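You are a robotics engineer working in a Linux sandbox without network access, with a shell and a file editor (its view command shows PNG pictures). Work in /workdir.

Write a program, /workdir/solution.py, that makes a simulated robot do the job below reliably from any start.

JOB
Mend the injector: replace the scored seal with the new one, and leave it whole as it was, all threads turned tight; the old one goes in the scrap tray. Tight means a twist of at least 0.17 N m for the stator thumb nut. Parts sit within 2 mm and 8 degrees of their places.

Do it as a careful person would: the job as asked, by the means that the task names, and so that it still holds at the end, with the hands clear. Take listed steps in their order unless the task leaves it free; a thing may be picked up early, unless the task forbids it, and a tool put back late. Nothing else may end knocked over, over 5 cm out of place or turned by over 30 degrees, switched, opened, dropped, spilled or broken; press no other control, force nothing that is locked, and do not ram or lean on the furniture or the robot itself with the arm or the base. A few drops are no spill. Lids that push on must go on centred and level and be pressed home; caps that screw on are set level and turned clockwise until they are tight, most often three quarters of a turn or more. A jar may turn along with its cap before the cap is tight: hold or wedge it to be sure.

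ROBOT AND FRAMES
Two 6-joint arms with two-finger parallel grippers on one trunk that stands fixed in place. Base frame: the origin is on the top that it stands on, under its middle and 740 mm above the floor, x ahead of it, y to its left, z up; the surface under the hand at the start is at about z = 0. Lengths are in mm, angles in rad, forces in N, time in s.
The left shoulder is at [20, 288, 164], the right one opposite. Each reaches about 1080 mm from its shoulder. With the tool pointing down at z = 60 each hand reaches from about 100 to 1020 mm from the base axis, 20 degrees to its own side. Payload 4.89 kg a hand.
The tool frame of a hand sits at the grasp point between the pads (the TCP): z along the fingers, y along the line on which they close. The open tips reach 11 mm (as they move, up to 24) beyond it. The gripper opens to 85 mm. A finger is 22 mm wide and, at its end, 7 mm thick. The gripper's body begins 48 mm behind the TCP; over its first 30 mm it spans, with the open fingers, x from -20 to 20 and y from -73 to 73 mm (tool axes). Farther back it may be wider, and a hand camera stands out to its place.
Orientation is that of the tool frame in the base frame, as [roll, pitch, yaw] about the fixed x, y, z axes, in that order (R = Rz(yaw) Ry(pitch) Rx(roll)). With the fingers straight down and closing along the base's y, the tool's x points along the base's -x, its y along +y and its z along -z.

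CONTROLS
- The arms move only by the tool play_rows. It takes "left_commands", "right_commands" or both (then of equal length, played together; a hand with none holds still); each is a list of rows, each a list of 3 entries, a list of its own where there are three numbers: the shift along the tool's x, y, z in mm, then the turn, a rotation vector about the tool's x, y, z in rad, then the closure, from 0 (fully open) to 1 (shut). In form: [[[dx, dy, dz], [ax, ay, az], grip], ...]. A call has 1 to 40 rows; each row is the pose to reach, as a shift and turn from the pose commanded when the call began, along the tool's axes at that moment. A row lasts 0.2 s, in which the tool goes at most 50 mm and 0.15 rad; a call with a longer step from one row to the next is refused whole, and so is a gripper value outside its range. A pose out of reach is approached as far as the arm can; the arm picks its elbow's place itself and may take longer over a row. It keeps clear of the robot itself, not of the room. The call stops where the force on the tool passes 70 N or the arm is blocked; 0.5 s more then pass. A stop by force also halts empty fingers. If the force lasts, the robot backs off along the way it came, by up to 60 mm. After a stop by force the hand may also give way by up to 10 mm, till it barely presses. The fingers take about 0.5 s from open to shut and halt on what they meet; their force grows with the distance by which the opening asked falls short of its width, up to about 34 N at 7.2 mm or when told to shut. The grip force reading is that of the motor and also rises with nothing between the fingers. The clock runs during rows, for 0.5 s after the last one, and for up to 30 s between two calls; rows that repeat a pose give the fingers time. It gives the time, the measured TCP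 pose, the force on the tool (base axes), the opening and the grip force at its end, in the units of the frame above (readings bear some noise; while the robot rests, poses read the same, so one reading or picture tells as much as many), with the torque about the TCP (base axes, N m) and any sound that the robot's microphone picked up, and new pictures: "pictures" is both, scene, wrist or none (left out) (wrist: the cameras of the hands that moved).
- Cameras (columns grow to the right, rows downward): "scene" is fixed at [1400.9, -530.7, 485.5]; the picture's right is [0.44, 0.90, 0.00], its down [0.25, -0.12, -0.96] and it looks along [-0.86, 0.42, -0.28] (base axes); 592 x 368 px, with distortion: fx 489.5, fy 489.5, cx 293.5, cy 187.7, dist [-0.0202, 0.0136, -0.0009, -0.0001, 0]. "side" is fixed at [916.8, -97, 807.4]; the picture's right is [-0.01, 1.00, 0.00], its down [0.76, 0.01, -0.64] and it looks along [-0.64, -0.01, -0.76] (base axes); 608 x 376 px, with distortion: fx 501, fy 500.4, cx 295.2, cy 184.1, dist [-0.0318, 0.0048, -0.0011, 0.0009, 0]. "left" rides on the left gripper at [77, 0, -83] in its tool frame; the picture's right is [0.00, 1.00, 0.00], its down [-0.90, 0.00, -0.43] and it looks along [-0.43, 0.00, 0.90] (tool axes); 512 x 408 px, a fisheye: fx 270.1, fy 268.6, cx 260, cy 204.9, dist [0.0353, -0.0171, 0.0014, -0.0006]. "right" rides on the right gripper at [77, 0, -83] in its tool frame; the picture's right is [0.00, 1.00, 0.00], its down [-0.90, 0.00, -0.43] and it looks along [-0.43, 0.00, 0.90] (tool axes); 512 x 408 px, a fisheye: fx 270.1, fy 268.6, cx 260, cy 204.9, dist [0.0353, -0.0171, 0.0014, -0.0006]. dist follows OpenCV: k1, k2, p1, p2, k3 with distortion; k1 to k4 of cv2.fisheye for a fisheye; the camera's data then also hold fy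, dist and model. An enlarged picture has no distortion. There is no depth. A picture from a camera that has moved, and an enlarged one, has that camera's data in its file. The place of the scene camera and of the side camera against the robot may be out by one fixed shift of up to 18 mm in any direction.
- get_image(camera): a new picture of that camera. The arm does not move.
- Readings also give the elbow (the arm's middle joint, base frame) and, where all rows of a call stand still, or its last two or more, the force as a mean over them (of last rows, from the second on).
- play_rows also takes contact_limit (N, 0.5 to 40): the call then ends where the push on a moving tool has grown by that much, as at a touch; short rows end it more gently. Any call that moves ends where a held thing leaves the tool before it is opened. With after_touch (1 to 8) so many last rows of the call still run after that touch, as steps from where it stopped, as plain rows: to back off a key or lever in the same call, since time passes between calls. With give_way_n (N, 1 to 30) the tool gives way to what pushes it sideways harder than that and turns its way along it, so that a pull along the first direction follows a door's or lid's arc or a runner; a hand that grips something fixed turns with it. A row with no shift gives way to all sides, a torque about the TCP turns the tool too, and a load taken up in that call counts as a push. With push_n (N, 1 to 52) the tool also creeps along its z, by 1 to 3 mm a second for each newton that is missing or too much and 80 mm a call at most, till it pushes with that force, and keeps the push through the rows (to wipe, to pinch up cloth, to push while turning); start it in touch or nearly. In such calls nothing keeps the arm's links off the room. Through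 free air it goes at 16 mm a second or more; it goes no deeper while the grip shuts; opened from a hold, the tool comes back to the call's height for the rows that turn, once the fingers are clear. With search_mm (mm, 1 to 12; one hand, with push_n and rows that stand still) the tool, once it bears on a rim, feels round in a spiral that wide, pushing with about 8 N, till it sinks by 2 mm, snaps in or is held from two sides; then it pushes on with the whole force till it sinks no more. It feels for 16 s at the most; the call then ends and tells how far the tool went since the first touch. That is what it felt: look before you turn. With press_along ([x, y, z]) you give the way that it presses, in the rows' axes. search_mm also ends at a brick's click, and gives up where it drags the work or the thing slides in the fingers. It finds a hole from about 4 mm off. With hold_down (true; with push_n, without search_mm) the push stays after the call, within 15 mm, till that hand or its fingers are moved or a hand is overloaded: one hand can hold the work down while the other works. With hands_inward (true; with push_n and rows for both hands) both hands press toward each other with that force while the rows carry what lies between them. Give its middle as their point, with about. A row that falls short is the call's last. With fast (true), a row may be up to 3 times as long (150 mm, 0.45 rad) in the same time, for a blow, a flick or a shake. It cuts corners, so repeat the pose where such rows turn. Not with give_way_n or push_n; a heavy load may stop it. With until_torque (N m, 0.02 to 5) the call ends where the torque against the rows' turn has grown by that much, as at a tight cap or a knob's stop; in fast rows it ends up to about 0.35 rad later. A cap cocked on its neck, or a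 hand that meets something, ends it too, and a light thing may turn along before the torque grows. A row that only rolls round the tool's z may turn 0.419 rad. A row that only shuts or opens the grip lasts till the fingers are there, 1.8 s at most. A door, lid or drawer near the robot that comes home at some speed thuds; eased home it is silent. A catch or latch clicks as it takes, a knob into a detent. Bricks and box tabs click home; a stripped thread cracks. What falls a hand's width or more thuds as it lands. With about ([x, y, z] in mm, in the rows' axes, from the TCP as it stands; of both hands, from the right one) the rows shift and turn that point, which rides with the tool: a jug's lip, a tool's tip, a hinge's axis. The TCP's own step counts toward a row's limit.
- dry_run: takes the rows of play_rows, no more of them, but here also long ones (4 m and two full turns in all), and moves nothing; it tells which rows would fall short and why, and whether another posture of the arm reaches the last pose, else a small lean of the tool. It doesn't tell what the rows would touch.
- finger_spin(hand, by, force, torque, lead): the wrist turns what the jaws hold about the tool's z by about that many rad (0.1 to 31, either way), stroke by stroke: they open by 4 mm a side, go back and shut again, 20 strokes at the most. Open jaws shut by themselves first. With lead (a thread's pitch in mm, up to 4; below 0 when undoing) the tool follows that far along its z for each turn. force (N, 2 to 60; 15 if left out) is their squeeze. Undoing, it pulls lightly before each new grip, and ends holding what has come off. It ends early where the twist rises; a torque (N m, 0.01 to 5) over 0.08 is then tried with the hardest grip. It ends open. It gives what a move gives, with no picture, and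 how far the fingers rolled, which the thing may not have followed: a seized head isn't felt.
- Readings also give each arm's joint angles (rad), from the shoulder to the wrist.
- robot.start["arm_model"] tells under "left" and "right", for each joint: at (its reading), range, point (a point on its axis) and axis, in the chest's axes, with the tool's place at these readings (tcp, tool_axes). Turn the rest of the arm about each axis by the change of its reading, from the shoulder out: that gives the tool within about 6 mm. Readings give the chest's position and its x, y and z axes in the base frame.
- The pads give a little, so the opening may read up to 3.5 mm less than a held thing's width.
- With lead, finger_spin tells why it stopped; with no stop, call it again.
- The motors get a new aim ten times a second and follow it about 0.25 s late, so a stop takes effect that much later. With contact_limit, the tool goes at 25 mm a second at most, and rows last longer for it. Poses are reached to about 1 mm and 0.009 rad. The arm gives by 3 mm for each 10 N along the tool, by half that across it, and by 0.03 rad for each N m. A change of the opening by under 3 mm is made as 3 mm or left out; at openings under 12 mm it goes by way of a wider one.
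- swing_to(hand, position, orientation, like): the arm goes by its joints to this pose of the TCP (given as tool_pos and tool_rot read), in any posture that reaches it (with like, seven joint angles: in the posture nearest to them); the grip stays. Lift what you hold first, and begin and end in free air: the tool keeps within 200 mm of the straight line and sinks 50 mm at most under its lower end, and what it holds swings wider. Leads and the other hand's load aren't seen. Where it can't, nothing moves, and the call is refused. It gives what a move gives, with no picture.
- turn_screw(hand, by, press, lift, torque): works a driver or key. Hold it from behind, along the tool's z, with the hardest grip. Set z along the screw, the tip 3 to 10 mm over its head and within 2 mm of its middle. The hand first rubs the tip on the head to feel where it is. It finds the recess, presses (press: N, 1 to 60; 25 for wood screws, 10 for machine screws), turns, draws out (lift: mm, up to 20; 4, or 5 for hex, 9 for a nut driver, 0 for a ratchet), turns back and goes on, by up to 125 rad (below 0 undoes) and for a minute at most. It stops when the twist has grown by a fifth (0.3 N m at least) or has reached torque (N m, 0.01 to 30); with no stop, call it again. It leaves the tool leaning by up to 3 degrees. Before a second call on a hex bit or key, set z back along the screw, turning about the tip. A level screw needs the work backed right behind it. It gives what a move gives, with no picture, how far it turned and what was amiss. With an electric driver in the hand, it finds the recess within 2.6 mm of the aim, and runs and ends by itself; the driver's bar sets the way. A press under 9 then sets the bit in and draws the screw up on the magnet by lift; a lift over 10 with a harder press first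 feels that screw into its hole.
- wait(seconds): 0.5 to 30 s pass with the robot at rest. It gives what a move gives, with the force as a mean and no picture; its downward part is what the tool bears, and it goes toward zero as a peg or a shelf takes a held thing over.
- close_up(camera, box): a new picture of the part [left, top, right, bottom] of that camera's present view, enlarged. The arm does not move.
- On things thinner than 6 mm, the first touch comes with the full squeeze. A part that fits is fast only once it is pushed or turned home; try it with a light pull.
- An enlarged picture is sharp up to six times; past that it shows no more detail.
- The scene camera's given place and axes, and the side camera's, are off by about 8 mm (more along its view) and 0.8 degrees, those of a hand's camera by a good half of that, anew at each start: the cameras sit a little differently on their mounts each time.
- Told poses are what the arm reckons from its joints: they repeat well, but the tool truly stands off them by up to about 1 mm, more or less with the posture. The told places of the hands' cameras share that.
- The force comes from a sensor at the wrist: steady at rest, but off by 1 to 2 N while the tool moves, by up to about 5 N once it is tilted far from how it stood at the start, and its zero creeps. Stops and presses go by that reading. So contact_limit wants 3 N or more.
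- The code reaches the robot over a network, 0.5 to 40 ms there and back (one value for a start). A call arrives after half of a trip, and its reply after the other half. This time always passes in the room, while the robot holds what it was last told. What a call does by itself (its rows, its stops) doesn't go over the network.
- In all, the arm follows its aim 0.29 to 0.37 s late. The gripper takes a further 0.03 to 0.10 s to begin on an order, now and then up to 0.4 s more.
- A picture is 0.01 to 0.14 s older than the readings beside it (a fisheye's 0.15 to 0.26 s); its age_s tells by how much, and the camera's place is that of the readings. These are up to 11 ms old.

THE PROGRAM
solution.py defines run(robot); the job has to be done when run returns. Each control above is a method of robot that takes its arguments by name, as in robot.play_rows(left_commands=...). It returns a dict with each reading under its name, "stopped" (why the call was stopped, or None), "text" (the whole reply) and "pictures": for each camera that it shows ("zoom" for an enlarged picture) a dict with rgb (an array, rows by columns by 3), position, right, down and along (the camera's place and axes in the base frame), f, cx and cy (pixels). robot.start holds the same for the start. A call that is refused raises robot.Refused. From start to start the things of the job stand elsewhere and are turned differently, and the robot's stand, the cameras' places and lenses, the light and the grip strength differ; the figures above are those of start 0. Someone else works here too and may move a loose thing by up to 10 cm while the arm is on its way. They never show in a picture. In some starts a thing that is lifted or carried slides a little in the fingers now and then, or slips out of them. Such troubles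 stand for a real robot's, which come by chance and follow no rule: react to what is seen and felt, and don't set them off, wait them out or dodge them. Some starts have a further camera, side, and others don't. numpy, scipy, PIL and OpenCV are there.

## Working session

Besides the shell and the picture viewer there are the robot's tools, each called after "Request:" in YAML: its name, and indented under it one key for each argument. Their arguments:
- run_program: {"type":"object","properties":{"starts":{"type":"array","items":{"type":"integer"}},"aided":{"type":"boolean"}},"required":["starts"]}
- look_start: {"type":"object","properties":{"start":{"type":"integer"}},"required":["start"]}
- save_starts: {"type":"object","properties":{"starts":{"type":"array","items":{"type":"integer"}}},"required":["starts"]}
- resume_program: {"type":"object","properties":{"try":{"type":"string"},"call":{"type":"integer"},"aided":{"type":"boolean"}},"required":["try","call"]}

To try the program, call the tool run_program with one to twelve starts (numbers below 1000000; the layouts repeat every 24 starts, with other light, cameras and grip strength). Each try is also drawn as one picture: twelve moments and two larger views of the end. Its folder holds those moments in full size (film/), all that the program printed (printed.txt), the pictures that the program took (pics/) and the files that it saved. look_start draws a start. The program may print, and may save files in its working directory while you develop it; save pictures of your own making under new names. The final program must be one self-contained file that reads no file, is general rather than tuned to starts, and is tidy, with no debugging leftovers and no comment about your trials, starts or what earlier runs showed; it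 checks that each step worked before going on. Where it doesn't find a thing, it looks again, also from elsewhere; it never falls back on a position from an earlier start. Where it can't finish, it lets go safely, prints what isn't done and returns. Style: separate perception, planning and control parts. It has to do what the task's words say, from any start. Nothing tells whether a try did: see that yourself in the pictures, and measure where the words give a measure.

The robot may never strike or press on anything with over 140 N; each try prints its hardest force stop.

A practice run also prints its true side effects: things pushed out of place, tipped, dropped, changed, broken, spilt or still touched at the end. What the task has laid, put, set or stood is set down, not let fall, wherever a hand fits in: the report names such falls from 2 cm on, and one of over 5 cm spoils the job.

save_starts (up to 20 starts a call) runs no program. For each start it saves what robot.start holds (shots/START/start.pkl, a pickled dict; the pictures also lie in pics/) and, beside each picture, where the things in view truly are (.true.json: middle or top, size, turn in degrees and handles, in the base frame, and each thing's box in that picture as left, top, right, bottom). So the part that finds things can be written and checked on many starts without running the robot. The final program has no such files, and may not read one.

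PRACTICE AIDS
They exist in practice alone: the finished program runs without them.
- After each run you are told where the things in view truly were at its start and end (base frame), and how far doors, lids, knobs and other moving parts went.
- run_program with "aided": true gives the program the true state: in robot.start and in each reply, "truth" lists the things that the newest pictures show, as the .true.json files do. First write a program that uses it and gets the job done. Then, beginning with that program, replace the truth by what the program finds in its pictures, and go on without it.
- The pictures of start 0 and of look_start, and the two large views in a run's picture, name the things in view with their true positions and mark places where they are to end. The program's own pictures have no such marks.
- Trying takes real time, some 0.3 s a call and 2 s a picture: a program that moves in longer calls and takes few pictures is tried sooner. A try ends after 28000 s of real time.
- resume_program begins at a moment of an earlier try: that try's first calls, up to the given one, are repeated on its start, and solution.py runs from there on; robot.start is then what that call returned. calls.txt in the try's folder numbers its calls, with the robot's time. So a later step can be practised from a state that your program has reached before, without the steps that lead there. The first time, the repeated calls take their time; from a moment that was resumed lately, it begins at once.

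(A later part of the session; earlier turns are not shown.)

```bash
            raise Mishap("the injector isn't to be seen")
        self.injector, sightings = fix[:3], []
        for turn, height, setback in ((-2.4, 165, 0), (-0.8, 210, 50), (0.8, 165, 40), (2.4, 200, -25)):
            picture = self.look_at("injector", self.injector, NUT_TOP, 60, middle + way * turn,
                                   height=height, setbacks=(setback, 0.0))
            fix, fit = measure(picture, INJECTOR_MARKS, self.injector, 0.0, 24, free=True)
            if fit < 0.6:
                raise Mishap("the injector isn't clearly seen")
            sightings.append((picture, fix))
        mount, place, error = calibrate(sightings, INJECTOR_MARKS, 0.0)
        if error > 0.5:
            raise Mishap("the views of the injector don't agree")
        hand.mount, self.injector = mount, place

    def stud(self, index):
        return np.r_[placed(at_height(STUDS[index], 0.0), self.injector)[:2], 0.0]

    def strokes_at(self, index):
        """The range of yaw in which the hand can turn a nut."""
        point = at_height(self.stud(index), NUT_FOOT + NUT.hold)
        yaws = stroke_range(self.space(NUT.gape).without("injector", "bracket"), point)
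        if yaws is None:
            raise Mishap("there is no room to turn the nut")
        return yaws

    def remove_nut(self, index):
        nut, hand = self.nuts[index], self.hand
        if nut.state != "fitted":
            return
        self.sight_injector()
        nut.place = self.stud(index)
        low, high = self.strokes_at(index)
        self.close_on(nut, np.r_[nut.place[:2], NUT_FOOT + NUT.hold, np.clip(hand.aim[3], low, high), 0])
        turns, rise = 0.0, PITCH * (high - low) / TURN
        while turns < 2 * THREAD_TURNS:
            hand.wind(("jaws", NUT.gape - 2), ("roll", low), ("jaws", NUT.width - 4),
                      ("rise", rise), ("roll", high))
            turns += (high - low) / TURN
            if turns > THREAD_TURNS:
                height = hand.aim[2]
                hand.jaws(NUT.width - 10)
                if not hand.feel(height + 12, 6.0):
                    break
                hand.strain(height)
        else:
            raise Mishap(f"{nut.name} doesn't come off")
        nut.foot = hand.pose[2] - NUT.hold
        self.take(nut)
        self.withdraw()
        self.set_aside()

    def grip_fitted(self, part):
        """Grips a part that sits on the injector's axis."""
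        self.sight_injector()
        part.place = self.injector
        poses = grip_poses(self.hand.side, part.kind, part.place, part.foot)
        room = self.space(part.kind.gape).without("injector", "bracket").shaft(poses)
        self.close_on(part, best_pose(poses, room, self.hand.aim[3]))

    def remove_stator(self):
        stator, hand = self.stator, self.hand
        if stator.state != "fitted":
            return
        self.grip_fitted(stator)
        seat = hand.aim[2]
        if hand.feel(STUD_TOP + STATOR.hold + 6, 18.0, 4.0):
            hand.feel(seat, 25.0)
            raise Mishap("the stator sticks on its studs")
        stator.foot = hand.pose[2] - STATOR.hold
        self.take(stator)
        self.withdraw()
        self.set_aside()

    def scrap_old_seal(self):
        seal, hand = self.old_seal, self.hand
        if seal.state == "fitted":
            self.grip_fitted(seal)
            seat = hand.aim[2]
            if hand.feel(STUD_TOP + OLD_SEAL.hold + 6, 40.0):
                hand.strain(seat)
                raise Mishap("the old seal sticks on its pins")
            seal.foot = hand.pose[2] - OLD_SEAL.hold
            self.take(seal)
            self.withdraw()
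        else:
            self.pick(seal)
        self.sight_tray()
        poses = tray_poses(hand.side, self.tray)
        room = self.space().without("tray").shaft(poses)
        self.lower(best_pose(poses, room, hand.aim[3]), TRAY_FLOOR)
        if not self.seal_in_tray():
            raise Mishap("the old seal isn't in the scrap tray")

    def seal_in_tray(self):
        picture = self.sight_tray()
        inside = placed([(x, y, 0) for x in range(-48, 49, 3) for y in range(-33, 34, 3)], self.tray)
        patch = [("brown", disc(12, TRAY_FLOOR + SEAL_HEIGHT), 1.0)]
        return best_place(picture, patch, inside)[0] > 0.7

    def mate(self, place, foot, yaw, entry, force):
        """Lowers the held part on to its seat, which it enters by a depth; feels for the way in."""
        hand = self.hand
        self.travel(raised(self.grip.pose(place, foot, yaw), CRUISE))
        hand.move(self.grip.pose(place, max(foot + entry, NUT_TOP - 10) + 12, yaw))
        twist = self.grip.twist
        self.check_grip()
        if self.held.kind is not NUT:
            yaw += twist - self.grip.twist
        seat = self.grip.pose(place, foot, yaw)
        for nudge in NUDGES:
            hand.settle(np.r_[seat[:2] + nudge, hand.aim[2], seat[3:]])
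            hand.feel(seat[2] - 6, force)
            if hand.pose[2] < seat[2] + 3.5:
                return seat
            hand.strain(hand.pose[2] + 5)
        raise Mishap(f"the {self.held.name} doesn't go on")

    def seat_yaw(self, foot, period):
        """The yaw at which the held part can go on the injector's axis."""
        poses = self.grip.poses(self.hand.side, self.injector, foot, period)
        room = self.space().without("injector", "bracket").shaft(poses)
        pose = best_pose(poses, room, self.hand.aim[3])
        if pose is None:
            raise Mishap(f"there is no room to fit the {self.held.name}")
        return pose[3]

    def fit_new_seal(self):
        seal, hand = self.new_seal, self.hand
        if seal.state != "fitted":
            self.pick(seal)
            self.sight_injector(self.seat_yaw(ROTOR_TOP, THIRD))
            seat = self.mate(self.injector, ROTOR_TOP, self.seat_yaw(ROTOR_TOP, THIRD), 4.0, 5.0)
            while hand.lift < 18 and hand.aim[2] > seat[2] - 14:
                hand.strain(hand.aim[2] - 3)
            hand.strain(hand.pose[2])
            self.release("fitted")
            self.withdraw()
        picture = self.look_at("injector", self.injector, ROTOR_TOP + SEAL_HEIGHT, 25, height=150.0)
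        fix, fit = measure(picture, GROOVE_MARKS, self.injector, ROTOR_TOP + SEAL_HEIGHT, 6, True)
        if fit < 0.7 or fix[3] > ROTOR_TOP + SEAL_HEIGHT + 1.2:
            raise Mishap("the new seal isn't home")

    def fit_stator(self):
        stator, hand = self.stator, self.hand
        if stator.state != "fitted":
            seats = grip_poses(hand.side, STATOR, self.injector, BODY_TOP)
            self.pick(stator, self.space(STATOR.gape).without("injector", "bracket").shaft(seats))
            self.sight_injector(self.seat_yaw(BODY_TOP, TURN))
            self.mate(self.injector, BODY_TOP, self.seat_yaw(BODY_TOP, TURN), STUD_TOP - BODY_TOP, 10.0)
            self.release("fitted")
            self.withdraw()
        picture = self.sight_injector()
        fix, fit = measure(picture, PORT_MARKS, self.injector, STATOR_TOP, 6, free=True)
        if fit < 0.7 or fix[3] > STATOR_TOP + 1.5:
            raise Mishap("the stator isn't home")

    def fit_nut(self, index):
        nut, hand = self.nuts[index], self.hand
        self.pick(nut)
        self.sight_injector()
        low, high = self.strokes_at(index)
        start = NUT_FOOT + PITCH * (THREAD_TURNS + 0.5)
        self.mate(self.stud(index), start, np.clip(hand.aim[3], low, high), STUD_TOP - start, 5.0)
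        self.release("fitted")
        turns, sink = 0.0, PITCH * (high - low) / TURN
        while turns < 2 * THREAD_TURNS:
            hand.wind(("jaws", NUT.gape - 2), ("roll", high), ("jaws", NUT.width - 4),
                      ("rise", max(-sink, NUT_FOOT + NUT.hold - 0.5 - hand.aim[2])))
            turns += (high - low) / TURN
            step = ROLL_STEP if turns < THREAD_TURNS + 0.1 else 0.16
            if hand.wind(("roll", low), step=step, torque=SNUG_TORQUE) and self.tighten(low, high):
                break
        else:
            raise Mishap(f"{nut.name} doesn't get tight")
        hand.jaws(NUT.gape)
        self.withdraw()

    def tighten(self, low, high):
        """Turns a snug nut slowly with the hardest grip; tells whether it has become tight."""
        hand = self.hand
        for torque in (TIGHT_TORQUE, TIGHT_TORQUE, TIGHT_TORQUE, ENOUGH_TORQUE, ENOUGH_TORQUE):
            if hand.aim[3] - low < 0.7:
                hand.wind(("jaws", NUT.gape - 2), ("roll", min(high, low + 3)))
            if hand.opening > NUT.width - 10:
                hand.jaws(NUT.width - 10)
            yaw = hand.aim[3]
            if hand.wind(("roll", yaw - 0.7), step=0.03, torque=torque) and yaw - hand.aim[3] < 0.12:
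                return True
        return False

    def inspect(self):
        """Checks that the injector is whole, with each nut down on the stator."""
        self.sight_injector()
        picture = self.look_at("injector", self.injector, NUT_TOP, 50, setbacks=(0.0,))
        for index, nut in enumerate(self.nuts):
            fix, fit = measure(picture, BORE_MARKS, self.stud(index), NUT_TOP, 6)
            if fit < 0.7 or np.linalg.norm(fix[:2] - self.stud(index)[:2]) > 1.5:
                raise Mishap(f"{nut.name} isn't down on the stator")

    def stand_clear(self):
        self.recover()
        top = max(height for height in (CRUISE, 240.0, 300.0)
                  if height == CRUISE or self.space().shaft(self.hand.aim, height) > 0)
        self.hand.move(raised(self.hand.aim, top))


def run(robot):
    job = Job(robot)
    steps = list(job.steps())
    try:
        while steps:
            _, step, arguments = steps[0]
            job.attempt(step, arguments)
            steps.pop(0)
        print("The injector is mended, and the old seal is in the scrap tray.")
    except (Mishap, robot.Refused) as trouble:
        print(f"Giving up: {trouble}. Not done: {'; '.join(name for name, *_ in steps)}.")
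    try:
        job.stand_clear()
    except (Mishap, robot.Refused) as trouble:
        print(f"The hand isn't clear: {trouble}.")
E
cat > dev.py <<'E'


# ---- dev logging (not part of the final program)
import time as _t, pickle as _pk, sys as _sys
np.set_printoptions(precision=2, suppress=True, linewidth=200)
_run, _measure, _cal = run, measure, calibrate
_N = {id(v): k for k, v in list(globals().items()) if k.endswith('_MARKS')}
_S = dict(n=0, clock=0, pics=0)
def measure(picture, marks, guess, height, reach, *a, **k):
    fix, fit = _measure(picture, marks, guess, height, reach, *a, **k)
    print('   measure', _N.get(id(marks)), 'guess', np.array(guess), '%.1f' % height, '->', fix[:4], np.round(fix[4:] * 1000), 'fit %.2f' % fit)
    return fix, fit
def calibrate(*a):
    r = _cal(*a); print('   calibrate', *r); return r
class _Spy:
    def __init__(s, robot): s.r = robot; s.start = robot.start; s.Refused = robot.Refused
    def __getattr__(s, name):
        def call(**k):
            f = _sys._getframe(1); names = []
            while f and f.f_code.co_name not in ('attempt', 'run'):
                if not f.f_code.co_name.startswith('_'): names.append(f.f_code.co_name)
                f = f.f_back
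            r = getattr(s.r, name)(**k); _S['n'] += 1; where = '<'.join(names)
            if name == 'dry_run':
                if 'short' in r['text']: print('#%d DRY' % _S['n'], where, r['text'][:200])
                return r
            if name == 'play_rows':
                h = 'left' if 'left_commands' in k else 'right'; R = Rotation.from_euler('xyz', r[h + '_tool_rot']).as_matrix()
                extra = ' | '.join(l[:110] for l in r['text'].split('\n') if not l.startswith(('left', 'right', 'chest', 'clock')))
                print('#%d %.0f' % (_S['n'], r['clock']), h[0], where, r[h + '_tool_pos'], '%.0f' % np.degrees(np.arctan2(R[0, 1], -R[1, 1])), 'F', r[h + '_ft_force'], 'Tz', r[h + '_wrist_torque'][2], 'w', r[h + '_grip_width'], r[h + '_grip_force'], extra)
            else:
                print('#%d' % _S['n'], name, where)
                for c, p in r.get('pictures', {}).items():
                    _pk.dump(dict(p, rgb=cv2.imencode('.png', p['rgb'])[1]), open('p%03d.pkl' % _S['n'], 'wb'))
            return r
        return call
def run(robot):
    t = _t.time()
    try: _run(_Spy(robot))
    finally: print('real %.0f cpu %.0f' % (_t.time() - t, _t.process_time()))
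E
python3 - <<'E'
f='/workdir/src/b_perception.py';s=open(f).read()
a=s.index('def find(pictures');b=s.index('def find_leaflet');open(f,'w').write(s[:a]+s[b:])
f='/workdir/src/f_job.py';s=open(f).read()
s=s.replace("def look_at(self, name, place, height, radius, yaw=None, **view):\n        target = at_height(place, height)","def look_at(self, name, place, top, radius, yaw=None, **view):\n        target = at_height(place, top)")
open(f,'w').write(s)
f='/workdir/src/e_control.py';s=open(f).read()
s=s.replace('''        self.reply = self.robot.close_up(camera=self.side, box=box)
        return Picture(self.reply["pictures"]["zoom"], self.mount, self.table)''','''        shot = self.robot.close_up(camera=self.side, box=box)["pictures"]["zoom"]
        return Picture(shot, self.mount, self.table)''')
open(f,'w').write(s)
E
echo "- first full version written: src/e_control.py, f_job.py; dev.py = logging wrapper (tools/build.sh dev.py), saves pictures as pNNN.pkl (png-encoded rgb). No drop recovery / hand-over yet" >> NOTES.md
tools/build.sh dev.py; python3 -m pyflakes solution.py 2>&1 | head
```

```text
1599 solution.py
python3.13: No module named pyflakes
```

```bash
cd /workdir && wc -l src/*.py dev.py && cat tools/build.sh && cat src/a_model.py
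```

```text
  187 src/a_model.py
  226 src/b_perception.py
  124 src/c_measure.py
  314 src/d_planning.py
  166 src/e_control.py
  542 src/f_job.py
   40 dev.py
 1599 total
#!/bin/bash
# tools/build.sh [extra.py]: concatenates src into solution.py
cd /workdir; cat src/*.py $1 > solution.py; python3 -c "import ast;ast.parse(open('solution.py').read())"; wc -l solution.py
"""Replace the rotor seal of the injector valve.

The parts of this file, in order: dimensions and geometry, perception (pictures in, places out),
planning (places in, poses and paths out), control (poses in, robot calls out) and the job.

Lengths are in mm and angles in rad, in the base frame. A *place* is (x, y, angle) of an upright
thing. A *pose* of a hand is (x, y, z, yaw, lean): yaw is the bearing of the tool's x axis, the
camera's side, and lean turns the fingers from straight down about the line on which they close.
"""
import itertools
from collections import namedtuple

import cv2
import numpy as np
from scipy import ndimage
from scipy.optimize import least_squares
from scipy.spatial.transform import Rotation

# ======================================================================================
# Dimensions and geometry
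# ======================================================================================

TURN = 2 * np.pi
THIRD = TURN / 3

JIG_HALF, JIG_TOP = (72.0, 58.0), 10.0
BODY_RADIUS, BODY_TOP = 39.0, 62.0
STUD_CIRCLE, STUD_TOP = 30.0, 98.0
ROTOR_TOP, PIN_CIRCLE = 67.0, 10.0
SEAL_RADIUS, SEAL_HEIGHT = 16.0, 9.0
GROOVE_CIRCLE, GROOVE_WIDTH, GROOVE_SPAN = 8.0, 1.3, TURN / 6
STATOR_HEIGHT, FLANGE_HEIGHT, BOSS_RADIUS = 38.0, 22.0, 16.8
PORT_CIRCLE, PORT_RADIUS = 10.56, 2.6
NUT_RADIUS, NUT_HEIGHT, BORE_RADIUS, PITCH = 12.0, 30.0, 3.45, 1.0
STATOR_TOP = BODY_TOP + STATOR_HEIGHT
NUT_TOP = BODY_TOP + FLANGE_HEIGHT + NUT_HEIGHT
TRAY_HALF, TRAY_FLOOR, TRAY_TOP = (65.0, 50.0), 4.0, 26.0
LEAFLET_HALF, LEAFLET_RIDGE = (210.0, 96.0), (55.0, 265.0)

SIDES = {"left": -1.0, "right": 1.0}
ARM_BASE = {"left": np.array([60.0, 420.0, 164.0]), "right": np.array([60.0, -420.0, 164.0])}
UPPER_ARM, FOREARM, WRIST_OFFSET, WRIST_LINK, TOOL_LENGTH = 425.0, 392.0, 134.0, 100.0, 242.0
ROLL_LIMIT = 2.88
FULL_OPENING = 85.0
CAMERA_OFFSET = np.array([77.0, 0.0, -83.0])
UP = np.array([0.0, 0.0, 1.0])


def wrap(angle, period=TURN):
    """The equivalent of the angle that is nearest to zero."""
    return (angle + period / 2) % period - period / 2


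def bearing(angle):
    """Unit vectors in the plane."""
    return np.stack([np.cos(angle), np.sin(angle)], axis=-1)


def ring(centre, radius, count, phase=0.0):
    """Points evenly spaced on a circle."""
    return np.asarray(centre)[:2] + radius * bearing(phase + TURN * np.arange(count) / count)


def at_height(xy, z):
    """Points of the plane, lifted to a height."""
    xy = np.asarray(xy, float)[..., :2]
    return np.concatenate([xy, np.broadcast_to(z, xy.shape[:-1])[..., None]], axis=-1)


def turned(angle):
    """The rotation about the vertical."""
    cos, sin = np.cos(angle), np.sin(angle)
    return np.array([[cos, -sin, 0.0], [sin, cos, 0.0], [0.0, 0.0, 1.0]])


def placed(points, place):
    """Points of a thing's own frame, in the base frame."""
    return np.asarray(points, float) @ turned(place[2]).T + at_height(place, 0.0)


def grid(centre, half, step):
    """A square grid of points in the plane, indexed by row (y) and column (x)."""
    ticks = step * np.arange(-round(half / step), round(half / step) + 1)
    return np.stack(np.meshgrid(centre[0] + ticks, centre[1] + ticks), axis=-1)


def stud_angle(injector, index=0):
    """The bearing of a stud from the injector's axis."""
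    return injector[2] + TURN / 4 + index * THIRD


def tool_axes(pose):
    """The tool's axes, as columns, for one pose or many."""
    pose = np.asarray(pose, float)
    ahead = at_height(bearing(pose[..., 3]), 0.0)
    cos, sin = np.cos(pose[..., 4:5]), np.sin(pose[..., 4:5])
    return np.stack([cos * ahead - sin * UP, np.cross(ahead, UP), -sin * ahead - cos * UP], -1)


def other_side(side):
    return "right" if side == "left" else "left"


def heading_of(side, wrist):
    """The bearing of the arm's plane when its wrist stands over a point."""
    away = np.asarray(wrist)[..., :2] - ARM_BASE[side][:2]
    distance = np.maximum(np.linalg.norm(away, axis=-1), WRIST_OFFSET)
    offset = SIDES[side] * np.arcsin(WRIST_OFFSET / distance)
    return np.arctan2(away[..., 1], away[..., 0]) - offset


def middle_yaw(side, xy):
    """The yaw in the middle of the wrist's range, for fingers that point down at xy."""
    return heading_of(side, xy) + np.pi


def pose_of(side, stance):
    """The pose for a stance: heading, slopes of upper arm and forearm, yaw from heading, lean."""
    heading, upper, fore, twist, lean = stance
    ahead, aside, _ = turned(heading).T
    pose = np.array([0.0, 0.0, 0.0, heading + np.pi + twist, lean])
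    fingers = tool_axes(pose)[:, 2]
    link = np.cross(fingers, aside)
    out, rise = UPPER_ARM * bearing(upper) + FOREARM * bearing(fore)
    pose[:3] = (ARM_BASE[side] + out * ahead + rise * UP + SIDES[side] * WRIST_OFFSET * aside
                + WRIST_LINK * link / np.linalg.norm(link) + TOOL_LENGTH * fingers)
    return pose


class Posture:
    """The arm, elbow up, at each of a number of poses."""

    def __init__(self, side, poses):
        poses = np.atleast_2d(poses)
        self.tcp, self.axes = poses[:, :3], tool_axes(poses)
        base, fingers = ARM_BASE[side], self.axes[..., 2]
        wrist = self.tcp - TOOL_LENGTH * fingers
        heading = heading_of(side, wrist)
        ahead = at_height(bearing(heading), 0.0)
        link = np.cross(fingers, np.cross(UP, ahead))
        off_axis = np.linalg.norm(link, axis=-1)
        link /= off_axis[:, None] + 1e-9
        bend = wrist - WRIST_LINK * link
        out, rise = np.sum((bend - base) * ahead, axis=-1), bend[:, 2] - base[2]
        span = np.hypot(out, rise)
        spread = (UPPER_ARM ** 2 + span ** 2 - FOREARM ** 2) / (2 * UPPER_ARM * span)
        slope = (np.arctan2(rise, out) + np.arccos(np.clip(spread, -1, 1)))[:, None]
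        elbow = base + UPPER_ARM * (np.cos(slope) * ahead + np.sin(slope) * UP)

        roll = np.arctan2(-np.sum(link * self.axes[..., 1], -1),
                          -np.sum(link * self.axes[..., 0], -1))
        wound = poses[:, 3] - heading - np.pi
        self.roll = wound + wrap(roll - wound)
        fore = np.arctan2((bend - elbow)[:, 2], np.sum((bend - elbow) * ahead, axis=-1))
        self.stance = np.stack([heading, slope[:, 0], fore, wound, poses[:, 4]], axis=-1)
        self.reachable = ((np.abs(self.roll) < ROLL_LIMIT + 0.08) & (span > 130) & (span < 800)
                          & (off_axis > 0.3) & (slope[:, 0] < 2.7)
                          & (np.linalg.norm((wrist - base)[:, :2], axis=-1) > 175))

        aside = SIDES[side] * np.cross(UP, ahead)
        shoulder = np.broadcast_to(base, elbow.shape)
        self.links = [  # as capsules: one end, the other end, radius
            (shoulder - 130 * UP, shoulder + 20 * UP, 66),
            (shoulder + 38 * aside, shoulder + 158 * aside, 60),
            (shoulder + 138 * aside, elbow + 138 * aside, 50),
            (elbow + 147 * aside, elbow + 27 * aside, 55),
            (elbow + 7 * aside, bend - 127 * aside, 40),
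            (bend - 147 * aside, bend, 42),
            (bend - 10 * link, wrist + 10 * link, 42),
            (wrist - 20 * fingers, self.tcp - 88 * fingers, 40)]

    def arm_balls(self):
        """Balls that fill the links: centres, radii and the link of each."""
        counts = (3, 4, 9, 3, 10, 4, 4, 5)
        centres = [np.linspace(a, b, n, axis=1) for (a, b, _), n in zip(self.links, counts)]
        link = np.repeat(np.arange(len(counts)), counts)
        return np.concatenate(centres, axis=1), np.array([r for *_, r in self.links])[link], link

    def hand_balls(self, opening, load=()):
        """Balls that fill the camera, the fingers and a load: centres and radii."""
        finger = [(opening / 2 + 3, 10, 12), (opening / 2 + 6, -10, 13),
                  (opening / 2 + 14, -32, 17), (0.3 * opening + 28, -60, 21)]
        balls = [(62, 0, -92, 24)] + [(0, s * y, z, r) for y, z, r in finger for s in (-1, 1)]
        balls = np.array(balls + list(load), float)
        return self.tcp[:, None] + balls[:, :3] @ self.axes.transpose(0, 2, 1), balls[:, 3]
```

```bash
cd /workdir && cat src/b_perception.py src/c_measure.py
```

```text
# ======================================================================================
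# Perception
# ======================================================================================

WORK_CENTRE, WORK_HALF = (240.0, 0.0), 560.0


class Picture:
    """A picture with its camera. Its colours are taken relative to the table's.

    mount corrects the camera's told place (3 shifts in mm, 3 turns in mrad, in its own axes);
    table is the table's colour in this camera, and is taken from the picture if left out.
    """

    def __init__(self, shot, mount=np.zeros(6), table=None):
        self.shot = shot
        self.set_mount(mount)
        rgb = cv2.GaussianBlur(shot["rgb"].astype(np.float32), (0, 0), 0.8)
        log = np.log(rgb + 6)
        colour = np.dstack([log[..., 0] - log[..., 2], log[..., 0] - log[..., 1], log.mean(2)])
        self.table = self._table_colour(colour) if table is None else table
        warm, red, light = np.moveaxis(colour - self.table, -1, 0)
        hue = red / np.maximum(warm, 0.1)
        yellow = cv2.GaussianBlur(warm - 2 * red, (0, 0), 1.2)
        planes = {
            "bright": (rgb[..., 0] + 1) / 256,
            "light": log[..., 0],
            "warm": warm,
            "table": (np.abs(warm) < 0.085) & (np.abs(yellow) < 0.04) & (light > -0.75),
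            "blue": (warm < -0.17) & (yellow < 0.05),
            "grey": (warm > 0.07) & (warm < 0.3) & (yellow < 0.025) & (light > -0.3),
            "cream": (warm > 0.13) & (warm < 0.42) & (yellow > 0.03) & (light > -0.6),
            "tan": (warm > 0.42) & (warm < 1.0) & (hue > 0.27) & (hue < 0.42),
            "brass": (warm > 0.8) & (hue < 0.3),
            "brown": (warm > 0.42) & (hue > 0.42) & (hue < 0.65),
            "red": (warm > 0.5) & (hue > 0.7)}
        self.planes = {name: plane.astype(np.float32) for name, plane in planes.items()}

    def set_mount(self, mount):
        told = np.stack([self.shot[name] for name in ("right", "down", "along")], axis=1)
        self.position = self.shot["position"] + told @ mount[:3]
        self.axes = told @ Rotation.from_rotvec(mount[3:] / 1000).as_matrix()

    def _table_colour(self, colour):
        """The table is the bluest colour that covers much of the work area."""
        seen = self.read(colour, at_height(grid(WORK_CENTRE, 280, 8), 0.0)).reshape(-1, 3)
        seen = seen[seen[:, 2] > 4.0]
        levels = np.arange(-0.5, 0.2, 0.01)
        counts = np.array([np.sum(np.abs(seen[:, 0] - level) < 0.03) for level in levels])
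        level = levels[np.argmax(counts > 0.3 * counts.max())]
        for _ in range(5):
            table = np.median(seen[np.abs(seen[:, 0] - level) < 0.05], axis=0)
            level = table[0]
        return table

    def project(self, points):
        """Pixel places (column, row) of points in space."""
        shot, local = self.shot, (np.asarray(points, float) - self.position) @ self.axes
        aside = np.hypot(local[..., 0], local[..., 1]) + 1e-9
        if shot.get("model") == "fisheye":
            angle = np.arctan2(aside, local[..., 2])
            radius = angle * np.polyval([*shot["dist"][::-1], 1.0], np.minimum(angle, 1.3) ** 2)
        else:
            radius = aside / np.maximum(local[..., 2], 1.0)
        focal = np.array([shot["f"], shot.get("fy", shot["f"])])
        return local[..., :2] * (radius / aside)[..., None] * focal + [shot["cx"], shot["cy"]]

    def read(self, plane, points):
        """A plane's values where points in space appear; 0 outside the picture."""
        image = self.planes[plane] if isinstance(plane, str) else plane
        pixels = self.project(points).astype(np.float32)
        count = pixels.size // 2
        block = np.resize(pixels, (count // 1024 + 1, 1024, 2))
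        values = cv2.remap(image, block, None, cv2.INTER_LINEAR).reshape((-1,) + image.shape[2:])
        return values[:count].reshape(pixels.shape[:-1] + image.shape[2:])

    def covered_by(self, centres, radii):
        """The mask of the pixels that some balls cover."""
        mask = np.zeros(self.shot["rgb"].shape[:2], np.uint8)
        skin = np.array([d for d in itertools.product((-1, 0, 1), repeat=3) if any(d)], float)
        skin /= np.linalg.norm(skin, axis=1, keepdims=True)
        for centre, radius in zip(centres, radii):
            if (centre - self.position) @ self.axes[:, 2] > radius:
                outline = self.project(centre + radius * skin).astype(np.int32)
                cv2.fillConvexPoly(mask, cv2.convexHull(outline), 1)
        return mask > 0


# ---- Templates: terms of (plane, points in the thing's frame, weight); the first gives seeds.

def disc(radius, z, centre=(0.0, 0.0)):
    return at_height(np.vstack([ring(centre, radius, 8), ring(centre, radius / 2, 4)]), z)


def circle(radius, z, count=16, phase=0.0):
    return at_height(ring((0.0, 0.0), radius, count, phase), z)


def border(half, grow, z, count=6):
    """Points along the four sides of a rectangle that is grown by a margin."""
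    x, y = np.add(half, grow)
    corners = [(x, -y), (x, y), (-x, y), (-x, -y), (x, -y)]
    sides = [np.linspace(a, b, 2 * count + 1)[1::2] for a, b in zip(corners, corners[1:])]
    return at_height(np.vstack(sides), z)


STUDS = ring((0.0, 0.0), STUD_CIRCLE, 3, TURN / 4)
PORTS = ring((0.0, 0.0), PORT_CIRCLE, 6)
GROOVE_ANGLES = (THIRD * np.arange(3)[:, None] - TURN / 4 + np.linspace(-0.45, 0.45, 9)).ravel()

JIG_LOOK = [("blue", border(JIG_HALF, -8, JIG_TOP), 0.8), ("grey", disc(30, BODY_TOP), 0.1),
            ("blue", border(JIG_HALF, 10, JIG_TOP), -0.8), ("table", border(JIG_HALF, 14, 0), 0.1)]
INJECTOR_LOOK = [("brass", np.vstack([disc(8, NUT_TOP - 5, stud) for stud in STUDS]), 1.0),
                 ("brass", at_height(-STUDS, NUT_TOP), -0.3)] + JIG_LOOK
TRAY_LOOK = [("red", border(TRAY_HALF, -5, TRAY_TOP), 0.6), ("red", disc(30, TRAY_TOP), 0.4),
             ("red", border(TRAY_HALF, 5, TRAY_TOP), -0.3), ("red", border(TRAY_HALF, 3, 0), -0.3),
             ("red", border(TRAY_HALF, -8, 0), 0.3)]


def small_thing_look(plane, radius, z):
    """A patch of one colour on the table."""
    return [(plane, disc(0.7 * radius, z), 0.6), (plane, circle(radius + 14, z), -0.4),
            ("table", circle(radius + 18, z), 0.4)]


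def score(picture, template, places):
    """How well a template fits at each place."""
    cos, sin = np.cos(places[:, 2:]), np.sin(places[:, 2:])
    total = 0.0
    for plane, points, weight in template:
        x, y, z = points.T
        xy = np.stack([places[:, :1] + cos * x - sin * y, places[:, 1:2] + sin * x + cos * y], -1)
        total = total + weight * picture.read(plane, at_height(xy, z)).mean(axis=1)
    return total


def places_around(place, reach, step, turns=(0.0,)):
    points = grid(place, reach, step).reshape(-1, 2)
    return np.vstack([at_height(points, place[2] + turn) for turn in turns])


def best_place(picture, template, places):
    scores = score(picture, template, places)
    return scores.max(), places[scores.argmax()]


def find_all(picture, template, period=0.0):
    """Where in the work area a template fits, as (score, place), best first.

    period is the turn after which the template repeats itself; 0 for a round one.
    """
    plane, points, _ = template[0]
    size = np.linalg.norm(points[:, :2], axis=1).max()
    area = grid(WORK_CENTRE, WORK_HALF, 4)
    blobs = ndimage.gaussian_filter(picture.read(plane, at_height(area, points[0, 2])), size / 5)
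    peaks = (blobs == ndimage.maximum_filter(blobs, 9)) & (blobs > 0.08)
    turns = np.arange(0, period, 0.2) if period else [0.0]
    nudges = np.linspace(-0.12, 0.12, 7) if period else [0.0]
    found = []
    for seed in area[peaks][np.argsort(-blobs[peaks])][:30]:
        places = places_around([*seed, 0.0], 0.6 * size, size / 6, turns)
        _, place = best_place(picture, template, places)
        places = places_around(place, max(size / 6, 6), 1.5, nudges)
        scores = score(picture, template, places)
        found.append((scores.max(), places[scores > scores.max() - 0.02].mean(axis=0)))
    return sorted(found, key=lambda hit: -hit[0])


def find_leaflet(views, injector):
    """The place of the leaflet that stands facing the injector, or None.

    views are pairs of a picture and the mask of the robot in it.
    """
    (x, y), (ridge, top) = LEAFLET_HALF, LEAFLET_RIDGE
    panel = np.array([(-x, -y, 0), (x, -y, 0), (x, ridge, top), (-x, ridge, top)])
    foot = np.array([(-x, -y, 0), (x, -y, 0), (x, y, 0), (-x, y, 0)])
    faces = [np.vstack(np.linspace(face, np.roll(face, -1, 0), 6, endpoint=False, axis=1))
             for face in (panel, foot)]
    votes = []
    for picture, robot in views:
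        planes = picture.planes
        vote = planes["cream"] - 1.5 * planes["table"] - 0.3 * planes["grey"]
        votes.append((picture, np.where(robot, np.float32(0), vote)))

    def overlap(place):
        total = 0.0
        for picture, vote in votes:
            mask = np.zeros(vote.shape, np.uint8)
            for face in faces:
                cv2.fillPoly(mask, [picture.project(placed(face, place)).astype(np.int32)], 1)
            total += cv2.mean(vote, mask)[0] * cv2.countNonZero(mask)
        return total

    def climb(place):
        best = overlap(place)
        for step in (24, 12, 6, 3):
            moves = [np.array(m) * [step, step, step / x]
                     for m in itertools.product((-1, 0, 1), repeat=3) if any(m)]
            for _ in range(8):
                fit, move = max((overlap(place + m), i) for i, m in enumerate(moves))
                if fit <= best:
                    break
                best, place = fit, place + moves[move]
        return best, place

    sheet = np.vstack(np.linspace(np.linspace(panel[0], panel[1], 17)[1::2],
                                  np.linspace(panel[3], panel[2], 17)[1::2], 9)[1::2])
    places = places_around([*WORK_CENTRE, 0.0], WORK_HALF, 40, np.arange(0, TURN, TURN / 24))
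    away = places[:, :2] - injector[:2]
    places = places[np.abs(wrap(np.arctan2(-away[:, 0], away[:, 1]) - places[:, 2])) < 1.2]
    scores = sum(score(picture, [(vote, sheet, 1.0)], places) for picture, vote in votes)
    results = []
    for _ in range(8):
        seed = places[scores.argmax()]
        results.append(climb(seed))
        near = np.linalg.norm(places[:, :2] - seed[:2], axis=1) < 90
        scores[near & (np.abs(wrap(places[:, 2] - seed[2])) < 0.6)] = -np.inf
    pixels, place = max(results, key=lambda result: result[0])
    return place if pixels > 1500 else None


def bare_table(pictures, points):
    """Which points of the table's plane are seen to be bare table."""
    return np.max([p.read("table", at_height(points, 0.0)) for p in pictures], axis=0) > 0.5


# ---- Outlines: terms of (plane, points, normals); the plane's value rises along the normal.
# A *fix* is a place, then the height of the outline's origin and its tilts about x and y.

def arcs(plane, centres, radius, z=0.0, angles=np.arange(32) * TURN / 32, outward=1):
    points = np.vstack([centre + radius * bearing(angles) for centre in np.atleast_2d(centres)])
    normals = np.resize(outward * bearing(angles), points.shape)
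    return plane, at_height(points, z), at_height(normals, 0.0)


def sides(plane, half, z):
    normals = np.repeat(bearing(np.arange(4) * TURN / 4), 20, axis=0)
    return plane, border(half, 0, z, 20), at_height(normals, 0.0)


def spots(centres, radius, z=0.0):
    """The template of dark spots."""
    return [("bright", at_height(np.vstack([ring(c, r, 8) for c in centres]), z), weight)
            for r, weight in ((0.55 * radius, -1.0), (1.6 * radius, 1.0))]


CENTRE = np.zeros((1, 2))
Marks = namedtuple("Marks", "template outline period")

BORE_MARKS = Marks(spots(CENTRE, BORE_RADIUS) + [("brass", circle(9, 0), 1.0)],
                   [arcs("bright", CENTRE, BORE_RADIUS, angles=np.arange(64) * TURN / 64)], 0.0)
PORT_MARKS = Marks(spots(PORTS, PORT_RADIUS), [arcs("bright", PORTS, PORT_RADIUS)], TURN / 6)
STATOR_MARKS = Marks(2 * PORT_MARKS.template + spots(STUDS, 3.4, FLANGE_HEIGHT - STATOR_HEIGHT),
                     PORT_MARKS.outline, THIRD)
GROOVE_MARKS = Marks(
    [("bright", at_height(radius * bearing(GROOVE_ANGLES), 0.0), weight) for radius, weight in
     ((GROOVE_CIRCLE, -2.0), (GROOVE_CIRCLE - 2, 1.0), (GROOVE_CIRCLE + 2, 1.0))]
    + [("tan", circle(13, 0), 1.0)],
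    [arcs("bright", CENTRE, GROOVE_CIRCLE + way * GROOVE_WIDTH / 2, 0.0, GROOVE_ANGLES, way)
     for way in (-1, 1)]
    + [("bright", circle(GROOVE_CIRCLE + shift, 0, 3, way * GROOVE_SPAN / 2 - TURN / 4),
        way * circle(1, 0, 3, way * GROOVE_SPAN / 2)) for way in (-1, 1) for shift in (-.3, 0, .3)],
    THIRD)
BODY_MARKS = Marks(JIG_LOOK, [sides("warm", JIG_HALF, JIG_TOP),
                              arcs("light", CENTRE, BODY_RADIUS, BODY_TOP, outward=-1)], TURN / 2)
INJECTOR_MARKS = Marks(
    spots(STUDS, BORE_RADIUS, NUT_TOP) + spots(PORTS, PORT_RADIUS, STATOR_TOP)
    + [("brass", np.vstack([at_height(ring(stud, 9, 8), NUT_TOP) for stud in STUDS]), 1.0)],
    [arcs("bright", STUDS, BORE_RADIUS, NUT_TOP), arcs("bright", PORTS, PORT_RADIUS, STATOR_TOP)],
    THIRD)
WORN_MARKS = Marks([("brown", circle(14, 0), 1.0), ("brown", circle(19, 0), -1.0),
                    ("brown", circle(14, -5), 1.0), ("brown", circle(19, -5), -1.0)],
                   [arcs("brown", CENTRE, SEAL_RADIUS, outward=-1)], 0.0)


def frame_of(fix):
    """The origin and the axes of a fix."""
    tilt = Rotation.from_rotvec([fix[4], fix[5], 0.0]).as_matrix()
    return fix[[0, 1, 3]], tilt @ turned(fix[2])


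def trace(picture, outline, fix, reach):
    """The rays (camera's axes) to the steepest edges near an outline, and which edges are clear."""
    origin, axes = frame_of(fix)
    steps = np.linspace(-reach, reach, 81)[:, None]
    seen, clear = [], []
    for plane, points, normals in outline:
        lines = (points[:, None] + steps * normals[:, None]) @ axes.T + origin
        values = picture.read(plane, lines)
        slopes = ndimage.gaussian_filter1d(values, 4, order=1, mode="nearest")
        seen.append(lines[np.arange(len(lines)), slopes.argmax(axis=1)])
        clear.append((slopes.max(axis=1) > 0.0025) & (values[:, [0, -1]] != 0).all(axis=1))
    return (np.vstack(seen) - picture.position) @ picture.axes, np.concatenate(clear)


def misfit(picture, rays, outline, fix):
    """How far the traced edges lie from the outline, in mm."""
    origin, axes = frame_of(fix)
    points, normals = (np.vstack([term[i] for term in outline]) for i in (1, 2))
    eye, rays = (picture.position - origin) @ axes, rays @ picture.axes.T @ axes
    hits = eye + rays * ((points[:, 2] - eye[2]) / rays[:, 2])[:, None]
    return np.sum((hits - points) * normals, axis=1)


def measure(picture, marks, guess, height, reach, free=False, tolerance=0.2):
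    """The fix of marks that lie within reach of a guess, and the share of their edges that fit.

    They are taken to be level and at the given height unless free.
    """
    template = [(plane, points + height * UP, weight) for plane, points, weight in marks.template]
    turns = np.arange(-0.5, 0.5, 0.1 / marks.period) * marks.period if marks.period else [0.0]
    _, place = best_place(picture, template, places_around(guess, reach, reach / 12, turns))
    _, place = best_place(picture, template, places_around(place, reach / 6, reach / 36, turns))
    if marks.period:
        place[2] = guess[2] + wrap(place[2] - guess[2], marks.period)
    fix = np.array([*place, height, 0.0, 0.0])
    scale = np.array([1, 1, 0.1 * bool(marks.period)] + [free * s for s in (3, 0.1, 0.1)])
    for width in tolerance * np.array([12, 8, 5, 4]):
        rays, clear = trace(picture, marks.outline, fix, width)

        def errors(change):
            gaps = misfit(picture, rays, marks.outline, fix + scale * change)
            return np.r_[gaps[clear], 0.02 * change]

        fix = fix + scale * least_squares(errors, np.zeros(6), loss="cauchy", f_scale=width / 8).x
    return fix, np.mean(clear & (np.abs(misfit(picture, rays, marks.outline, fix)) < tolerance))


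def calibrate(sightings, marks, height):
    """The camera's mount and a thing's place, from (picture, free fix) pairs of the thing.

    Also gives how far the pictures then disagree, in mm.
    """
    traced = []
    for picture, fix in sightings:
        rays, clear = trace(picture, marks.outline, fix, 0.8)
        close = np.abs(misfit(picture, rays, marks.outline, fix)) < 0.2
        traced.append((picture, rays, clear & close))

    def errors(unknowns):
        fix, terms = np.r_[unknowns[6:], height, 0.0, 0.0], [0.1 * unknowns[:6]]
        for picture, rays, keep in traced:
            picture.set_mount(unknowns[:6])
            terms.append(misfit(picture, rays, marks.outline, fix)[keep])
        return np.concatenate(terms)

    result = least_squares(errors, np.r_[np.zeros(6), sightings[-1][1][:3]])
    return result.x[:6], result.x[6:], result.fun.std()
```

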